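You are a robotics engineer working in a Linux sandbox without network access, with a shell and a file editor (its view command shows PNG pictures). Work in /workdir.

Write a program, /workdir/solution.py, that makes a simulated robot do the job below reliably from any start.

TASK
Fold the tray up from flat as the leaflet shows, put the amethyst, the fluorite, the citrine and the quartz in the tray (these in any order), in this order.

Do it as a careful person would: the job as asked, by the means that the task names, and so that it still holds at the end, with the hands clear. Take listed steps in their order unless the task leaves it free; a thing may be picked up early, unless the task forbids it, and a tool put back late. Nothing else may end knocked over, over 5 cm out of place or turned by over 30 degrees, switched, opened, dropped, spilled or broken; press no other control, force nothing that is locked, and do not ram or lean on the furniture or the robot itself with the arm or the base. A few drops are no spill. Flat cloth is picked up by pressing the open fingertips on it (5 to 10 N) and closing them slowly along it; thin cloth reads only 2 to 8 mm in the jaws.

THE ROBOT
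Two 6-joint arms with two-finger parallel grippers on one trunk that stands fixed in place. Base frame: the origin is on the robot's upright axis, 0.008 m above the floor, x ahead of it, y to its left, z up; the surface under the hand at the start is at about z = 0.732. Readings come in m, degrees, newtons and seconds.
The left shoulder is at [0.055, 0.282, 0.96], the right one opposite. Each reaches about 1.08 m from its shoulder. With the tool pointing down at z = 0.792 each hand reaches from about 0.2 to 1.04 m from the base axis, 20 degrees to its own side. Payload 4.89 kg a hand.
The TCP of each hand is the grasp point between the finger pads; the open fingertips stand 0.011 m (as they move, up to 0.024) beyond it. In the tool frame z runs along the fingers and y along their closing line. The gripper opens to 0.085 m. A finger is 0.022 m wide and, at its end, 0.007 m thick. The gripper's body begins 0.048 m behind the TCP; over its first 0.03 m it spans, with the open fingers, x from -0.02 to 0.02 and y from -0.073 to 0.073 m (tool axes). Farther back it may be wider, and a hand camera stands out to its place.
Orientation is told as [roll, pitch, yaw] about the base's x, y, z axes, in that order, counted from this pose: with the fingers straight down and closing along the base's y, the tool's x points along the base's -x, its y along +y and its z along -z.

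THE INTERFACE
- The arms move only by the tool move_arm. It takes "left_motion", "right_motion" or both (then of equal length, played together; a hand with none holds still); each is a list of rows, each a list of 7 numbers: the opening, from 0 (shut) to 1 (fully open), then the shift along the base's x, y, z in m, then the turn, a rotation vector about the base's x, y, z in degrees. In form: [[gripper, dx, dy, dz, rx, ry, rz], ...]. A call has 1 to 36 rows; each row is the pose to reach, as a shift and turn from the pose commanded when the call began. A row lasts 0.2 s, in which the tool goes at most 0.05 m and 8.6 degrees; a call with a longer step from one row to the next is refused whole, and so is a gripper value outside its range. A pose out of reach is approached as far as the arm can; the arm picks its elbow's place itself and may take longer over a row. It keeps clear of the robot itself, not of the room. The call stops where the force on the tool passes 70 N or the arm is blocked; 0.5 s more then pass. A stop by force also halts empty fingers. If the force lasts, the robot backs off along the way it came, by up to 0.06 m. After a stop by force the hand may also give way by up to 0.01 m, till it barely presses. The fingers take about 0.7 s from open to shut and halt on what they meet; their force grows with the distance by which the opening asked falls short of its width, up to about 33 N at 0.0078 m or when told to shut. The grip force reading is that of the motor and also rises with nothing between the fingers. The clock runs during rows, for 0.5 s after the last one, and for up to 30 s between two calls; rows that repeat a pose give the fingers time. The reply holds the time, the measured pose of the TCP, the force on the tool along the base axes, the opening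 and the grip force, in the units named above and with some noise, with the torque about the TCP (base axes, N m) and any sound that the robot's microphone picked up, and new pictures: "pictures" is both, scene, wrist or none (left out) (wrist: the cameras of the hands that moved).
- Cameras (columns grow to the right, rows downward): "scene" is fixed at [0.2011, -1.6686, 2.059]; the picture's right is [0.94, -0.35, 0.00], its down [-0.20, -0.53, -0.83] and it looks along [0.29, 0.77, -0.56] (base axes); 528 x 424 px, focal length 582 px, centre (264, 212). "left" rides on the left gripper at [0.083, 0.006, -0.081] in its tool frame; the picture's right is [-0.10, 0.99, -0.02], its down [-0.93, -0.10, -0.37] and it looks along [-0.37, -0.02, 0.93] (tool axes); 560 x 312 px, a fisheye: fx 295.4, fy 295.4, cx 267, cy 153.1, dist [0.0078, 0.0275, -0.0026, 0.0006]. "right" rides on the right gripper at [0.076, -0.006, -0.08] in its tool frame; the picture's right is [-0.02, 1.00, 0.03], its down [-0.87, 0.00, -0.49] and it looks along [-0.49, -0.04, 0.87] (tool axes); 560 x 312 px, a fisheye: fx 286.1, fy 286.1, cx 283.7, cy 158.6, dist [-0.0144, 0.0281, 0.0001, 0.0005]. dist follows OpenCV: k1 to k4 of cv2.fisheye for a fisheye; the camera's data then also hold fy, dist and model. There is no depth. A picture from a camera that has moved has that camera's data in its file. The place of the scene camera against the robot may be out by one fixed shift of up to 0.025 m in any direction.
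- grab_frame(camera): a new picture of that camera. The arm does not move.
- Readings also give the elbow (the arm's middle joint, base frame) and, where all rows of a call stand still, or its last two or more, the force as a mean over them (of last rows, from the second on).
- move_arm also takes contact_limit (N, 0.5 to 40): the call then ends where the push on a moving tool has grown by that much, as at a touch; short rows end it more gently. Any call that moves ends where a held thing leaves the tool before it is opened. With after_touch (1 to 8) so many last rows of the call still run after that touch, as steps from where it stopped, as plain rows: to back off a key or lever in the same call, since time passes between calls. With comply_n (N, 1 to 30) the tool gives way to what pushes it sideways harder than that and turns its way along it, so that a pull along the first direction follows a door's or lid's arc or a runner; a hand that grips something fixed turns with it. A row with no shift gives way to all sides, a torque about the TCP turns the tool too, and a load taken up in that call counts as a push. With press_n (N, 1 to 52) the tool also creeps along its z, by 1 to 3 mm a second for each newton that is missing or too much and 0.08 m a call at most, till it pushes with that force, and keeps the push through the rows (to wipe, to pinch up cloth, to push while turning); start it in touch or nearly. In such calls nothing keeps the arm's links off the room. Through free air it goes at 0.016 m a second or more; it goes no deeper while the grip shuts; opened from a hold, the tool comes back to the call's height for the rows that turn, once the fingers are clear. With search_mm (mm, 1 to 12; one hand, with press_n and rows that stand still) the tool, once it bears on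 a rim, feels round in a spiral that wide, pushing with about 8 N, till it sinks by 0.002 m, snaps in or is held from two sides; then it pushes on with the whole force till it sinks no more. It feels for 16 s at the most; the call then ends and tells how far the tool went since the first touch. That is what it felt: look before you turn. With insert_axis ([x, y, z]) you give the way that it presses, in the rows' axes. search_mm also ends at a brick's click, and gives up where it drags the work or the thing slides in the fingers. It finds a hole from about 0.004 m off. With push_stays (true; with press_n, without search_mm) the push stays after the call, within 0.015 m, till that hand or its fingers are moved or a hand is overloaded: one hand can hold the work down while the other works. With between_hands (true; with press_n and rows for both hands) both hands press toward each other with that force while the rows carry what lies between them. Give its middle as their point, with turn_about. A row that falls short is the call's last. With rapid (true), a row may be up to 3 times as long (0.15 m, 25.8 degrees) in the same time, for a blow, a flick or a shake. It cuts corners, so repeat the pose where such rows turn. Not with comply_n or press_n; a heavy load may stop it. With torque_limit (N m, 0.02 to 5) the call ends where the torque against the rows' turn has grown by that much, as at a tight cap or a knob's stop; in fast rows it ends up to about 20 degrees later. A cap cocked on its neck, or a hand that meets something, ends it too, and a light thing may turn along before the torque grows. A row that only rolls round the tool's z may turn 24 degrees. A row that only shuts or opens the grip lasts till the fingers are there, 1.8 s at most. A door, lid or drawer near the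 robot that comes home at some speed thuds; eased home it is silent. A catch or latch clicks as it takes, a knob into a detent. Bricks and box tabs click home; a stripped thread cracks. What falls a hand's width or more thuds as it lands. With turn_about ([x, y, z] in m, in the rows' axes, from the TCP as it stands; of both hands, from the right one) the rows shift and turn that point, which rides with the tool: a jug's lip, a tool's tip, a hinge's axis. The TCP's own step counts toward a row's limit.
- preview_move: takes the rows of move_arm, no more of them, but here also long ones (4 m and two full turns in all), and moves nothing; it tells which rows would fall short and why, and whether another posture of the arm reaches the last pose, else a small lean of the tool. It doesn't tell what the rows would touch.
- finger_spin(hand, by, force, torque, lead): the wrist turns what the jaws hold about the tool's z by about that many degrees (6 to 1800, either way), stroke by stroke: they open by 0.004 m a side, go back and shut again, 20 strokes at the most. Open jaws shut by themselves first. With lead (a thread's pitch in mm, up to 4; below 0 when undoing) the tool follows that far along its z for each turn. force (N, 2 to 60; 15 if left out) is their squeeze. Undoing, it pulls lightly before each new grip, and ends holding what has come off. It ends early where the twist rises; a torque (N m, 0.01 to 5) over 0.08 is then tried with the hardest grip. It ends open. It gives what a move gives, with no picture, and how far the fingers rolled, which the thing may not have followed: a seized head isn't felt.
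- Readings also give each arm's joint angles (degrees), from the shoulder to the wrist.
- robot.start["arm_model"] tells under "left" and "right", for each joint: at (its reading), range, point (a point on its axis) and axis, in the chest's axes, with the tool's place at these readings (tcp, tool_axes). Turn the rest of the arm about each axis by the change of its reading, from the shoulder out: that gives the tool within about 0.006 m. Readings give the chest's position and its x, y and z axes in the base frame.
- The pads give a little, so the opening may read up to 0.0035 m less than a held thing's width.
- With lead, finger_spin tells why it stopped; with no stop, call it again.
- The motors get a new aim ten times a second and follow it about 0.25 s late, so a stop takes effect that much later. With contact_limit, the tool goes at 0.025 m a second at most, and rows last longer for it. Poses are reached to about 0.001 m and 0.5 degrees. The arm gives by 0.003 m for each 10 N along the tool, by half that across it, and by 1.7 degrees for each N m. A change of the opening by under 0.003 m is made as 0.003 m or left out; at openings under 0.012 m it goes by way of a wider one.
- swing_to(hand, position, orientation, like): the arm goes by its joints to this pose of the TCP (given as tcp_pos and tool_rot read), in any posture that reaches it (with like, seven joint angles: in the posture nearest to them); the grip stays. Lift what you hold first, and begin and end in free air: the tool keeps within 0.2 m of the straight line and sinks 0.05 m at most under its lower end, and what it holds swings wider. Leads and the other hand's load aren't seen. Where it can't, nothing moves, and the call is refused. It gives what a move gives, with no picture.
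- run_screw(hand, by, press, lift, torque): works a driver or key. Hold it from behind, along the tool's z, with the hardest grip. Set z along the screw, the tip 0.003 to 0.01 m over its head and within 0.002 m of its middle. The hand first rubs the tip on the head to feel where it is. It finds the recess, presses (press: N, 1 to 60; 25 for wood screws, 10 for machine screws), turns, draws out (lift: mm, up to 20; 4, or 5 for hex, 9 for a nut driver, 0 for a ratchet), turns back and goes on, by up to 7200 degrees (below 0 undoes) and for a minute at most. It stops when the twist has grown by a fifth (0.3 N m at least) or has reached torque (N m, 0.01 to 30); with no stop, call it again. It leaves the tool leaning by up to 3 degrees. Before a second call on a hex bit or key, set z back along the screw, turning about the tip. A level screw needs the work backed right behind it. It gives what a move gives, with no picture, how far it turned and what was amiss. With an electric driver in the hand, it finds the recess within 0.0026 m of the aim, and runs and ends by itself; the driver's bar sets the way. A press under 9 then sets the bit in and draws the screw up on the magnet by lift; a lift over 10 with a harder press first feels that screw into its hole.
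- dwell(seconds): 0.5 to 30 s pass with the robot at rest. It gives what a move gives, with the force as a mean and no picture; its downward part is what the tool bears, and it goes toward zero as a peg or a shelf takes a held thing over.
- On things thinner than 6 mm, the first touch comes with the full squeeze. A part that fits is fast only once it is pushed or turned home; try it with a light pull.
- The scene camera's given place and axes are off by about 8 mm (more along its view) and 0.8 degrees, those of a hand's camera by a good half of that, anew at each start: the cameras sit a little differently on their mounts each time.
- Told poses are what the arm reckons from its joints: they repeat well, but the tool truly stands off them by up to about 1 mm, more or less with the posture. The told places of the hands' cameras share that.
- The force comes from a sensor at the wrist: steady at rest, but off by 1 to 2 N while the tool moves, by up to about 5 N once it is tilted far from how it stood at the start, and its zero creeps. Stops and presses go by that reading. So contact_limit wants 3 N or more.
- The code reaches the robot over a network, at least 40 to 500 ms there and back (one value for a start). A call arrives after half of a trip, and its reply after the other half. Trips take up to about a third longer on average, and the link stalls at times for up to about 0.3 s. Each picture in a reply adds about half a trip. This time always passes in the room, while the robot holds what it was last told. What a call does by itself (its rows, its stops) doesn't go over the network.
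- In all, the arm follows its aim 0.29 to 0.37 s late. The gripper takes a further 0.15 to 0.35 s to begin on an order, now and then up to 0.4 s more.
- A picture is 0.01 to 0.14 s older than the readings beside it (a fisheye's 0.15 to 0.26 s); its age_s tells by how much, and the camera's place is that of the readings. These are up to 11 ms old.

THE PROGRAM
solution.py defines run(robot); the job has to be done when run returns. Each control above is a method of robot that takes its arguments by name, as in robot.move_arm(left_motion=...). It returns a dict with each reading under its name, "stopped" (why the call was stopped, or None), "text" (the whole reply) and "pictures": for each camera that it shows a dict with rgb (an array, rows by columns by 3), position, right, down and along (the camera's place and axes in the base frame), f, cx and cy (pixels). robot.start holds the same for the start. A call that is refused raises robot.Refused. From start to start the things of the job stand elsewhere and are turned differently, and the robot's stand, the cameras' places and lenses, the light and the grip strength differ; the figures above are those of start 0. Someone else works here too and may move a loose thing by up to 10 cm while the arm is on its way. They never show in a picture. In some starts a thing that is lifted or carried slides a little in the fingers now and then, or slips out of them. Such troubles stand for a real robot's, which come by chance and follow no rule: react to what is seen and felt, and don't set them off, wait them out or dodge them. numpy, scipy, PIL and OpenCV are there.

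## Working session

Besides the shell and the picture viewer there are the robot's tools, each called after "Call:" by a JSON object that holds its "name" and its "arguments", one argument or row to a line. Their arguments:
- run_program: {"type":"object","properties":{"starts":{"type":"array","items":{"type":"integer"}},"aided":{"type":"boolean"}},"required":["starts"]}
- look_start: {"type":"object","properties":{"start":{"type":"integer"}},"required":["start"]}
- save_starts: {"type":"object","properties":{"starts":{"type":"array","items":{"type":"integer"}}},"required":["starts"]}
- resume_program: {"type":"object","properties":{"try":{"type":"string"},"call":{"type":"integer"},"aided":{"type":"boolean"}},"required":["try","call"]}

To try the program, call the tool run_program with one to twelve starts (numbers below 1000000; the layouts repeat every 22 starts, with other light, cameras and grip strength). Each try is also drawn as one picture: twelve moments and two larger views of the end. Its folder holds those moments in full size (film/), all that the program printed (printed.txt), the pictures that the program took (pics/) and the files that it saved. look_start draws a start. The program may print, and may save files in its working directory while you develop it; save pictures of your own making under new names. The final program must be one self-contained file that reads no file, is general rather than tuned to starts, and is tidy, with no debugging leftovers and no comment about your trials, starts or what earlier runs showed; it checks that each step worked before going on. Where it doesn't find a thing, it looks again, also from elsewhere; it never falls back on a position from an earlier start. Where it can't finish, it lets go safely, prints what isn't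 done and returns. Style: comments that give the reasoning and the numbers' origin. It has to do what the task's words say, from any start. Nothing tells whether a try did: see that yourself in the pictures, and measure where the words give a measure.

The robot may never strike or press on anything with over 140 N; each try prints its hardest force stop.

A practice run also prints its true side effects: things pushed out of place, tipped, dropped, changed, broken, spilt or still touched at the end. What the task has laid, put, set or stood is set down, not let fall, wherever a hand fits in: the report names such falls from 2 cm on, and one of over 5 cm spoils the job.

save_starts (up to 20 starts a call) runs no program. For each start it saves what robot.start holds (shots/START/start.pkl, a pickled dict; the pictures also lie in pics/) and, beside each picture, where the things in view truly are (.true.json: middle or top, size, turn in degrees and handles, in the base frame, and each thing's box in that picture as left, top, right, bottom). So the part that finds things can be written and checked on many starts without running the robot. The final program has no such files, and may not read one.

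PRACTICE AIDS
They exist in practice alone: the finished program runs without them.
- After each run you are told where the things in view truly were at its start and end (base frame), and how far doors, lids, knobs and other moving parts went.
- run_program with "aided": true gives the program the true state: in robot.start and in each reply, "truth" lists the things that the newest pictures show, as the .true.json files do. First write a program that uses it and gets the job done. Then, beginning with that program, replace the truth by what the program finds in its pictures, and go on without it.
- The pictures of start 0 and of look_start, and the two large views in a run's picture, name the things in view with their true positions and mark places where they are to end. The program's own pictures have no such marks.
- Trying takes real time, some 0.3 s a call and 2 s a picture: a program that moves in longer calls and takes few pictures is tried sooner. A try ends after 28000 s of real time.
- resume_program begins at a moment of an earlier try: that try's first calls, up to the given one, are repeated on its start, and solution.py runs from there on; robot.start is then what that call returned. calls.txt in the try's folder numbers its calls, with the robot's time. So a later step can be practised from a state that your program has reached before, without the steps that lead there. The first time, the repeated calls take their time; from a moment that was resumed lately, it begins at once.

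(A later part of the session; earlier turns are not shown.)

```bash
cd /workdir && ls && wc -l src/* dev/* && cat src/1_core.py
```

```text
dev
last.sh
mont.py
pics
runs
shots
solution.py
src
start0
tmp
  161 src/1_core.py
   98 src/2_view.py
  221 src/3_tray.py
   83 dev/base0.py
   36 dev/collect1.py
   39 dev/e1.py
   53 dev/e2.py
  147 dev/e3.py
   12 dev/e4.py
  131 dev/job3.py
   15 dev/lay.py
   22 dev/lib.py
   15 dev/mounts.py
   14 dev/t1.py
    9 dev/t2.py
   20 dev/vis0.py
 1076 total
from collections import namedtuple

import cv2
import numpy as np
from scipy import ndimage, optimize
from scipy.spatial.transform import Rotation

HANDS = ("left", "right")
SIDE = {"left": 1, "right": -1}
OTHER = {"left": "right", "right": "left"}
X, Y, Z = np.eye(3)
TOOL_DOWN = np.diag([-1.0, 1.0, -1.0])  # tool axes at roll = pitch = yaw = 0
JAW = 0.085                             # full opening
FINGER = 0.0113                         # half a finger's width, along the tool's x

Pose = namedtuple("Pose", "p R width")  # TCP, tool axes as columns, opening in m


class GiveUp(Exception):
    """The job can't go on; the message says why."""


def sin(degrees):
    return np.sin(np.radians(degrees))


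def cos(degrees):
    return np.cos(np.radians(degrees))


def unit(v):
    v = np.asarray(v, float)
    return v / np.maximum(np.linalg.norm(v, axis=-1, keepdims=True), 1e-12)


def turn(axis, degrees):
    return Rotation.from_rotvec(unit(axis) * degrees, degrees=True).as_matrix()


def wrap(degrees, period):
    """The equivalent angle nearest to zero, for a shape that repeats with this period."""
    return (degrees + period / 2) % period - period / 2


def tip_length(width):
    """How far the fingertips stand beyond the TCP: 11 mm open and 24 mm shut, on 57.5 mm links."""
    return np.sqrt(0.0575 ** 2 - (width / 2 - 0.0055) ** 2) - 0.033


def tip_at(point, R, width=0.0, spot=(0, 0, 0)):
    """The pose that puts the fingertips' middle, or a spot beside it (tool axes), at the point."""
    return Pose(np.asarray(point, float) - R @ (Z * tip_length(width) + spot), R, width)


def shoulder(hand):
    """Where the arm's first two axes meet (from the robot's arm model)."""
    return np.array([0.06, 0.42 * SIDE[hand], 0.96])


def spare_reach(hand, pose):
    """How far the arm is from fully stretched. The lengths are the arm model's: upper arm and
    forearm 0.817 m, wrist offsets 0.127 and 0.1 m, wrist to TCP 0.242 m."""
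    wrist = pose.p - 0.242 * pose.R[:, 2] - shoulder(hand)
    swing = np.degrees(np.arcsin(0.127 / np.hypot(*wrist[:2])))
    across = turn(Z, 90 + SIDE[hand] * swing) @ unit(wrist * (1, 1, 0))
    forearm_end = wrist + 0.127 * SIDE[hand] * across - 0.1 * unit(np.cross(pose.R[:, 2], across))
    return 0.817 - np.linalg.norm(forearm_end)


def within_reach(hand, pose):
    """The pose, drawn back toward the shoulder as far as needed; good enough for looking."""
    while spare_reach(hand, pose) < 0.02:
        pose = pose._replace(p=pose.p + 0.01 * unit((shoulder(hand) - pose.p) * (1, 1, 0)))
    return pose


class Rig:
    """Moves the hands through absolute poses and keeps the newest readings."""

    def __init__(self, robot):
        self.robot = robot
        self.last = robot.start
        self.aim = {hand: self.measured(hand) for hand in HANDS}
        self.mount = {hand: np.zeros(6) for hand in HANDS}
        self.clicks = 0

    def measured(self, hand):
        R = Rotation.from_euler("xyz", self.last[hand + "_tool_rot"], degrees=True).as_matrix()
        return Pose(np.array(self.last[hand + "_tcp_pos"]), R @ TOOL_DOWN,
                    float(np.clip(self.last[hand + "_grip_width"], 0, JAW)))

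    def tip(self, hand):
        p, R, width = self.measured(hand)
        return p + R[:, 2] * tip_length(width)

    def force(self, hand):
        return np.array(self.last.get(hand + "_mean force", self.last[hand + "_contact_force"]))

    def sync(self, hand):
        """Rows count from the commanded pose, which stops and presses change untold."""
        self.aim[hand] = self.measured(hand)._replace(width=self.aim[hand].width)

    def note(self, reply):
        self.last = reply
        for line in reply["text"].splitlines():
            if line.startswith("heard"):
                self.clicks += line.count("click")

    def rows(self, hand, poses, speed):
        """Poses 0.2 s apart along straight lines, within a row's 0.05 m and 8.6 degrees."""
        rows, a = [], self.aim[hand]
        for b in poses:
            spin = Rotation.from_matrix(b.R @ a.R.T).as_rotvec(degrees=True)
            count = max(np.linalg.norm(b.p - a.p) / min(0.2 * speed, 0.048), np.linalg.norm(spin) / 8)
            count = max(1, int(np.ceil(count - 1e-6)))
            for t in np.arange(1, count + 1) / count:
                R = Rotation.from_rotvec(spin * t, degrees=True).as_matrix() @ a.R
                rows.append(Pose(a.p + (b.p - a.p) * t, R, a.width + (b.width - a.width) * t))
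            a = b
        return rows

    def move(self, paths, speed=0.2, rest=0, **options):
        """Plays {hand: poses}, then `rest` rows standing still. Returns why it stopped, or None."""
        rows = {hand: self.rows(hand, poses, speed) for hand, poses in paths.items()}
        count = max(map(len, rows.values())) + rest
        for path in rows.values():
            path += path[-1:] * (count - len(path))
        for first in range(0, count, 36):
            motions = {}
            for hand, path in rows.items():
                a = self.aim[hand]
                motions[hand + "_motion"] = [
                    np.r_[np.clip(b.width / JAW, 0, 1), b.p - a.p,
                          Rotation.from_matrix(b.R @ a.R.T).as_rotvec(degrees=True)].tolist()
                    for b in path[first:first + 36]]
            self.note(self.robot.move_arm(**motions, **options))
            for hand, path in rows.items():
                self.aim[hand] = path[first:first + 36][-1]
                if self.last["stopped"] or "press_n" in options:
                    self.sync(hand)
            if self.last["stopped"]:
                break
        return self.last["stopped"]

    def go(self, hand, poses, **options):
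        return self.move({hand: poses}, **options)

    def travel(self, paths, speed=0.22):
        """A move through free air, where the measured pose at rest is the commanded one."""
        stopped = self.move(paths, speed, rest=2)
        if stopped:
            raise GiveUp("an arm was stopped on its way (%s)" % stopped)
        for hand in paths:
            self.sync(hand)

    def dwell(self, seconds):
        self.note(self.robot.dwell(seconds=seconds))

    def look(self, hand):
        picture = self.robot.grab_frame(camera=hand)["pictures"][hand]
        return View(picture, hand, self.mount[hand], {h: self.measured(h) for h in HANDS})
```

```bash
cd /workdir && cat src/2_view.py src/3_tray.py dev/lib.py
```

```text
# ---------------------------------------------------------------- pictures

class Grid:
    """Square cells on a level plane: rows run along x and columns along y."""

    def __init__(self, middle, half, step):
        self.step = step
        counts = np.round(np.broadcast_to(half, 2) / step).astype(int)
        axes = [m + step * np.arange(-n, n + 1) for m, n in zip(middle, counts)]
        self.xy = np.stack(np.meshgrid(*axes, indexing="ij"), -1)
        self.shape = self.xy.shape[:2]

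    def at(self, z):
        return np.dstack([self.xy, np.full(self.shape, z)])

    def read(self, layer, points):
        """The layer's values at these points; zero outside the grid."""
        cells = (np.asarray(points)[..., :2] - self.xy[0, 0]) / self.step
        values = ndimage.map_coordinates(np.asarray(layer, float), cells.reshape(-1, 2).T, order=1)
        return values.reshape(cells.shape[:-1])


def hand_hulls(pose):
    """Corner points of convex pieces that enclose a hand."""
    half, tip = pose.width / 2, tip_length(pose.width)
    # Cross-sections as (z, half extent in x, least y, greatest y) in tool axes, from the tip back.
    sections = [(tip + 0.002, 0.013, half - 0.002, half + 0.010),
                (tip - 0.036, 0.016, half - 0.002, half + 0.017),
                (tip - 0.044, 0.022, half - 0.004, half + 0.034),
                (-0.046, 0.022, 0.0, 0.070),
                (-0.080, 0.040, 0.0, 0.070),
                (-0.130, 0.046, 0.0, 0.046),
                (-0.190, 0.050, 0.0, 0.050),
                (-0.300, 0.070, 0.0, 0.070)]
    pieces = [[(sx * x, sy * y, z) for z, x, *ys in pair for sx in (-1, 1) for y in ys]
              for pair in zip(sections, sections[1:]) for sy in (-1, 1)]
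    camera = [(x, y, z) for x in (0.03, 0.11) for y in (-0.03, 0.03) for z in (-0.135, -0.065)]
    return [pose.p + np.array(piece) @ pose.R.T for piece in pieces + [camera]]


class View:
    """A picture from a hand's fisheye camera."""

    def __init__(self, picture, hand, mount, poses):
        self.hand = hand
        self.mount = mount  # shift and turn against the told place; shared, so calibration applies
        self.picture = picture
        self.axes = Rotation.from_matrix(
            np.column_stack([picture[k] for k in ("right", "down", "along")])).as_matrix()
        self.rgb = cv2.GaussianBlur(np.asarray(picture["rgb"], np.float32), (0, 0), 0.7)
        # Without red, pale card stands out best from wood, the table's top and its own brown cuts.
        self.light = self.rgb[..., 1:].mean(2)
        hidden = np.zeros(self.light.shape, np.uint8)
        for owner, pose in poses.items():
            for piece in hand_hulls(pose)[:6 if owner == hand else None]:  # its own fingers only
                if np.all(unit(piece - self.eye) @ self.axes[:, 2] > -0.3):
                    cv2.fillConvexPoly(hidden, cv2.convexHull(self.project(piece).astype(np.int32)), 1)
        rows, columns = np.indices(hidden.shape)
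        # The lens goes dark about 1.1 focal lengths from the picture's centre.
        in_lens = np.hypot(columns - picture["cx"], rows - picture["cy"]) < 1.08 * picture["f"]
        self.clear = ndimage.binary_erosion(in_lens & (hidden == 0), iterations=3).astype(np.float32)

    @property
    def eye(self):
        return self.picture["position"] + self.axes @ self.mount[:3]

    def project(self, points):
        picture = self.picture
        ray = (points - self.eye) @ (self.axes @ Rotation.from_rotvec(self.mount[3:]).as_matrix())
        off_axis = np.hypot(ray[..., 0], ray[..., 1]) + 1e-12
        angle = np.arctan2(off_axis, ray[..., 2])
        stretch = np.polyval(np.r_[picture["dist"][::-1], 1], angle ** 2) * angle / off_axis
        return (ray[..., :2] * stretch[..., None] * (picture["f"], picture["fy"])
                + (picture["cx"], picture["cy"]))

    @staticmethod
    def read(image, pixels):
        return ndimage.map_coordinates(image, [pixels[..., 1], pixels[..., 0]], order=1, mode="nearest")

    def plan(self, image, points):
        """The image laid onto a grid of points, and where these are in sight."""
        pixels = self.project(points).astype(np.float32)
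        return (cv2.remap(image, pixels, None, cv2.INTER_LINEAR, borderMode=cv2.BORDER_REPLICATE),
                cv2.remap(self.clear, pixels, None, cv2.INTER_NEAREST) > 0)

    def across(self, points, along, outward):
        """The pixels of points on an edge, and the picture's direction outward across it."""
        pixels = self.project(points)
        tangent = unit(self.project(points + 1e-4 * along) - pixels)
        out = self.project(points + 1e-4 * outward) - pixels
        return pixels, unit(out - tangent * np.sum(out * tangent, -1, keepdims=True))

    def drop(self, pixels, normals):
        """By what share the light falls across these pixels; shares don't change with exposure."""
        inner, outer = (self.read(self.light, pixels + s * normals) for s in (-1.2, 1.2))
        return (inner - outer) / (np.maximum(inner, outer) + 10)


# ---------------------------------------------------------------- the tray's shape

# The blank's pattern, measured from its middle: u runs along it and v across. It is scaled to
# the size that the cameras find.
CARD = 0.0028                      # thickness; the creases lie in its middle plane
WALL_V, WALL = 0.069, 0.048        # a long wall's crease, and the height of all walls
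EAR_U, EAR_END = 0.100, 0.165      # an ear's crease and its end
END_U, TOP_U, INNER_U, FLAP_END = 0.103, 0.151, 0.1576, 0.204  # an end flap's creases and end
SLOT_U, SLOT_V = (0.0943, 0.0987), (0.0215, 0.0505)

Panel = namedtuple("Panel", "parent pivot axis outline cuts")
Edges = namedtuple("Edges", "point along outward face panel")


def make_panels():
    """The blank's panels by name. `cuts` are the outline's free edges, by their first corner."""
    def panel(parent, crease, outward, outline, cuts, su=1, sv=1):
        return Panel(parent, outward * crease + Z * CARD / 2, np.cross(outward, Z),
                     np.array([(su * u, sv * v, CARD) for u, v in outline]), cuts)

    def strip(u0, u1, half):
        return [(u0, half), (u1, half), (u1, -half), (u0, -half)]

    rim = WALL_V + WALL
    wall = [(-EAR_U, WALL_V), (-EAR_U, rim), (EAR_U, rim), (EAR_U, WALL_V)]
    ear = [(EAR_U, 0.1145), (0.141, 0.112), (EAR_END, 0.0995), (EAR_END, 0.073), (EAR_U, 0.072)]
    inner = [(INNER_U, 0.066), (FLAP_END, 0.0635), (FLAP_END, -0.0635), (INNER_U, -0.066)]
    panels = {"base": panel(None, 0, X, strip(-END_U, END_U, WALL_V), [])}
    for s in (1, -1):
        panels["wall", s] = panel("base", WALL_V, s * Y, wall, [1], sv=s)
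        panels["outer", s] = panel("base", END_U, s * X, strip(END_U, TOP_U, 0.070), [0, 2], s)
        panels["top", s] = panel(("outer", s), TOP_U, s * X, strip(TOP_U, INNER_U, 0.066), [], s)
        panels["inner", s] = panel(("top", s), INNER_U, s * X, inner, [0, 1, 2], s)
        for end in (1, -1):
            panels["ear", end, s] = panel(("wall", s), EAR_U, end * X, ear, [0, 1, 2], end, s)
    return panels


def pattern_edges(spacing=0.004):
    """Points along the cut edges and the slots of the flat blank, on its upper face."""
    lines = [(name, p.outline[i], p.outline[i + 1], p.outline.mean(0), 1)
             for name, p in PANELS.items() for i in p.cuts]
    for mirror in np.array([(1, 1, 1), (1, -1, 1), (-1, 1, 1), (-1, -1, 1)]):
        slot = mirror * [(SLOT_U[i], SLOT_V[j], CARD) for i, j in ((0, 0), (0, 1), (1, 1), (1, 0))]
        lines += [("base", slot[i - 1], slot[i], slot.mean(0), -1) for i in range(4)]
    rows = []
    for name, a, b, middle, sense in lines:
        outward = np.cross(unit(b - a), Z)
        outward *= sense * np.sign(outward @ (a - middle))
        count = max(1, round(np.linalg.norm(b - a) / spacing))
        rows += [(a + (b - a) * (k + 0.5) / count, unit(b - a), outward, Z, NAMES.index(name))
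                 for k in range(count)]
    return Edges(*map(np.array, zip(*rows)))


PANELS = make_panels()
NAMES = list(PANELS)
PATTERN = pattern_edges()


class Tray:
    """Where the tray lies and how far each crease is folded. U points to the robot's left
    and V toward the robot; heights count from the table."""

    def __init__(self, z):
        self.middle = np.array([0.0, 0.0, z])
        self.yaw = 90.0
        self.scale = 1.0
        self.fold = dict.fromkeys(NAMES, 0.0)

    @property
    def axes(self):
        return turn(Z, self.yaw)

    @property
    def U(self):
        return self.axes[:, 0]

    @property
    def V(self):
        return self.axes[:, 1]

    def at(self, u, v, z):
        return self.middle + self.axes @ (u, v, z) * self.scale

    def local(self, points):
        return (points - self.middle) @ self.axes / self.scale

    def frames(self):
        """For each panel (R, t) such that a point p of the pattern lies at scale * R p + t."""
        frames = {None: (self.axes, self.middle)}
        for name, panel in PANELS.items():
            R, t = frames[panel.parent]
            own = turn(panel.axis, self.fold[name])
            frames[name] = R @ own, t + self.scale * R @ (panel.pivot - own @ panel.pivot)
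        return [np.array([frames[name][i] for name in NAMES]) for i in (0, 1)]

    def edges(self):
        R, t = (part[PATTERN.panel] for part in self.frames())
        point, along, outward, face = (np.einsum("nij,nj->ni", R, part) for part in PATTERN[:4])
        return Edges(self.scale * point + t, along, outward, face, PATTERN.panel)

    def covered(self, points, eye):
        """Which of these points have a panel between them and the eye."""
        hidden = np.zeros(len(points), bool)
        for panel, R, t in zip(PANELS.values(), *self.frames()):
            a, b = ((q - t) @ R / self.scale - Z * CARD / 2 for q in (points, eye))
            share = a[:, 2] / (a[:, 2] - b[2] + 1e-12)
            hit = (a + (b - a) * share[:, None])[:, :2]
            corners = panel.outline[:, :2]
            hidden |= ((share > 0) & (share < 1)
                       & np.all((hit > corners.min(0) - 0.001) & (hit < corners.max(0) + 0.001), 1))
        return hidden

    def seen(self, view):
        """The edge points that the view should show: their numbers, pixels and outward normals.
        Either the pale face ends at such a point, or, seen from behind, the dark cut begins."""
        edges = self.edges()
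        sight = unit(view.eye - edges.point)
        face_on = np.sum(sight * edges.face, 1) > 0
        cut_on = np.sum(sight * edges.outward, 1) > 0.5
        pixels, normals = view.across(edges.point, edges.along,
                                      np.where(face_on[:, None], edges.outward, -edges.face))
        lifted = edges.point + 0.002 * edges.outward + 0.001 * edges.face
        shown = (face_on | cut_on) & (view.read(view.clear, pixels) > 0.99) & ~self.covered(lifted, view.eye)
        # While an ear still lies beside an end flap, only a slit parts the two.
        for end in (1, -1):
            side = np.sign(PATTERN.point[:, 1])
            flat = np.where(side > 0, self.fold["wall", 1], self.fold["wall", -1]) < 60
            shown &= ~(flat & (edges.panel == NAMES.index(("outer", end))))
        return np.flatnonzero(shown), pixels[shown], normals[shown]


# ---------------------------------------------------------------- finding the tray

def search_tray(tray, views, grid, yaws):
    """Slides the tray's outline over the views and puts the tray where most light falls off
    across it. Lying panels are sought at the table's height and standing ones at the rim's."""
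    edges = tray.edges()
    standing = np.abs(edges.face[:, 2]) < 0.5
    outward = np.where(standing[:, None], -edges.face, edges.outward) @ tray.axes
    points = tray.local(edges.point) * tray.scale
    groups = [(points[use], outward[use]) for use in (
        (points[:, 2] < 0.006) & ~standing & (edges.panel > 0), standing & (edges.outward[:, 2] > 0.9))]
    for end in (1, -1):
        if tray.fold["inner", end] > 80:  # a finished end wall's rim is a fold, not a cut
            rim = np.array([(end * END_U, v, WALL) for v in np.linspace(-WALL_V, WALL_V, 35)])
            groups[1] = np.r_[groups[1][0], rim * tray.scale], np.r_[groups[1][1], [end * X] * len(rim)]
    layers = []
    for points, outward in groups:
        if len(points):
            slope, count = np.zeros((2, *grid.shape), np.float32), np.zeros(grid.shape, np.float32)
            for view in views:
                light, clear = view.plan(view.light, grid.at(tray.middle[2] + points[:, 2].mean()))
                rise = np.array(np.gradient(cv2.GaussianBlur(np.log(light + 10), (0, 0), 1.2)))
                clear = ndimage.binary_erosion(clear, iterations=2)
                slope += clear * rise / (np.hypot(*rise) + 0.04)  # all clear edges count alike
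                count += clear
            layers.append((points, outward, slope / np.maximum(count, 1)))
    reach = int(0.24 / grid.step)
    best = -np.inf
    for yaw in yaws:
        score = 0
        for points, outward, slope in layers:
            R = turn(Z, yaw)
            cells = tuple(np.round((points @ R.T)[:, :2].T / grid.step).astype(int) + reach)
            for axis in (0, 1):
                kernel = np.zeros((2 * reach + 1,) * 2, np.float32)
                np.add.at(kernel, cells, -(outward @ R.T)[:, axis])
                score = score + cv2.filter2D(slope[axis], -1, kernel, borderType=cv2.BORDER_CONSTANT)
        if score.max() > best:
            best, tray.yaw = score.max(), yaw
            tray.middle[:2] = grid.xy[np.unravel_index(score.argmax(), grid.shape)]


def match_edges(tray, view, reach):
    """For each edge point in sight, the likeliest fall of light within `reach` (m) of it."""
    numbers, pixels, normals = tray.seen(view)
    distance = np.linalg.norm(tray.edges().point[numbers] - view.eye, axis=1)
    shares = np.linspace(-1, 1, 61)
    offsets = np.maximum(reach * view.picture["f"] / distance, 2)[:, None] * shares
    line = pixels[:, None] + offsets[..., None] * normals[:, None]
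    inner, outer = (view.read(view.light, line + s * normals[:, None]) for s in (-1, 1))
    pick = np.argmax((inner - outer) * (1 - 0.2 * shares ** 4), 1)
    found = line[np.arange(len(pick)), pick]
    good = (np.abs(shares[pick]) < 0.8) & (view.drop(found, normals) > 0.07)
    return numbers, found, normals, good


def fit_tray(tray, views, reaches, folds=(), mounts=(), height=False):
    """Refines the tray's place, and these creases, on ever nearer edges. With `mounts` the cameras'
    places and the blank's size are found too. Returns each view's share of edges found."""
    def state():
        return np.concatenate([tray.middle, [tray.yaw, tray.scale], [tray.fold[n] for n in folds], *mounts])

    def adopt(x):
        tray.middle, tray.yaw, tray.scale = x[:3].copy(), x[3], x[4]
        tray.fold.update(zip(folds, x[5:]))
        for mount, values in zip(mounts, x[5 + len(folds):].reshape(-1, 6)):
            mount[:] = values

    def misfit(change):
        adopt(first + change * spread)
        points = tray.edges().point
        gaps = np.concatenate([np.sum((view.project(points[numbers]) - found) * normals, 1)[good]
                               for view, (numbers, found, normals, good) in zip(views, matches)])
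        return np.r_[np.sign(gaps) * np.sqrt(np.log1p(gaps ** 2)), 2 * change]

    # How far each unknown may be off. A hand camera's told place is about 3 mm and 0.3 degrees
    # off along each axis.
    spread = np.concatenate([[0.02, 0.02, 0.02 if height else 1e-6, 10, 0.03 if mounts else 1e-6],
                             [10] * len(folds), *[[0.003] * 3 + [0.005] * 3] * len(mounts)])
    first, change = state(), np.zeros(len(spread))
    for reach in reaches:
        matches = [match_edges(tray, view, reach) for view in views]
        change = optimize.least_squares(misfit, change, method="lm", max_nfev=8 * (len(change) + 1)).x
        adopt(first + change * spread)
    found = [match_edges(tray, view, reaches[-1])[3] for view in views]
    return np.array([good.mean() if len(good) > 30 else np.nan for good in found])
import glob,pickle,sys,os,time
for f in sorted(glob.glob('/workdir/src/*.py')): exec(compile(open(f).read(),f,'exec'))
np.set_printoptions(suppress=True,precision=3,linewidth=200)
sys.path.insert(0,'/workdir')
def load(run):
    d=pickle.load(open(run+'/data.pkl','rb')); mount={h:np.zeros(6) for h in HANDS}; out={}
    for k,l in d.items():
        out[k]=[]
        for v in l:
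            w=View(v['pic'],v['hand'],mount[v['hand']],{h:Pose(*p) for h,p in v['poses'].items()}); w.truth=v['truth']; w.poses=v['poses']; out[k].append(w)
    return out,mount
def draw(view,tray=None,s=2,reach=0.003):
    im=cv2.resize(np.asarray(view.picture['rgb'])[...,::-1].astype(np.uint8),None,fx=s,fy=s,interpolation=cv2.INTER_CUBIC)
    c,_=cv2.findContours(cv2.resize(view.clear.astype(np.uint8),None,fx=s,fy=s),cv2.RETR_LIST,cv2.CHAIN_APPROX_NONE); cv2.drawContours(im,c,-1,(255,128,0),1)
    if tray is not None:
        n,px,nr=tray.seen(view); good=match_edges(tray,view,reach)[3]
        for p,g in zip(px,good): cv2.circle(im,tuple(np.round(((p+.5)*s-.5)*16).astype(int)),20,(0,255,0) if g else (0,0,255),-1,cv2.LINE_AA,4)
    return im
def sheet(ims,cols,out='/workdir/tmp/m.png'):
    h=max(i.shape[0] for i in ims); w=max(i.shape[1] for i in ims); rows=-(-len(ims)//cols); S=np.zeros((rows*h,cols*w,3),np.uint8)
    for k,i in enumerate(ims): S[k//cols*h:k//cols*h+i.shape[0],k%cols*w:k%cols*w+i.shape[1]]=i
    cv2.imwrite(out,S)
```

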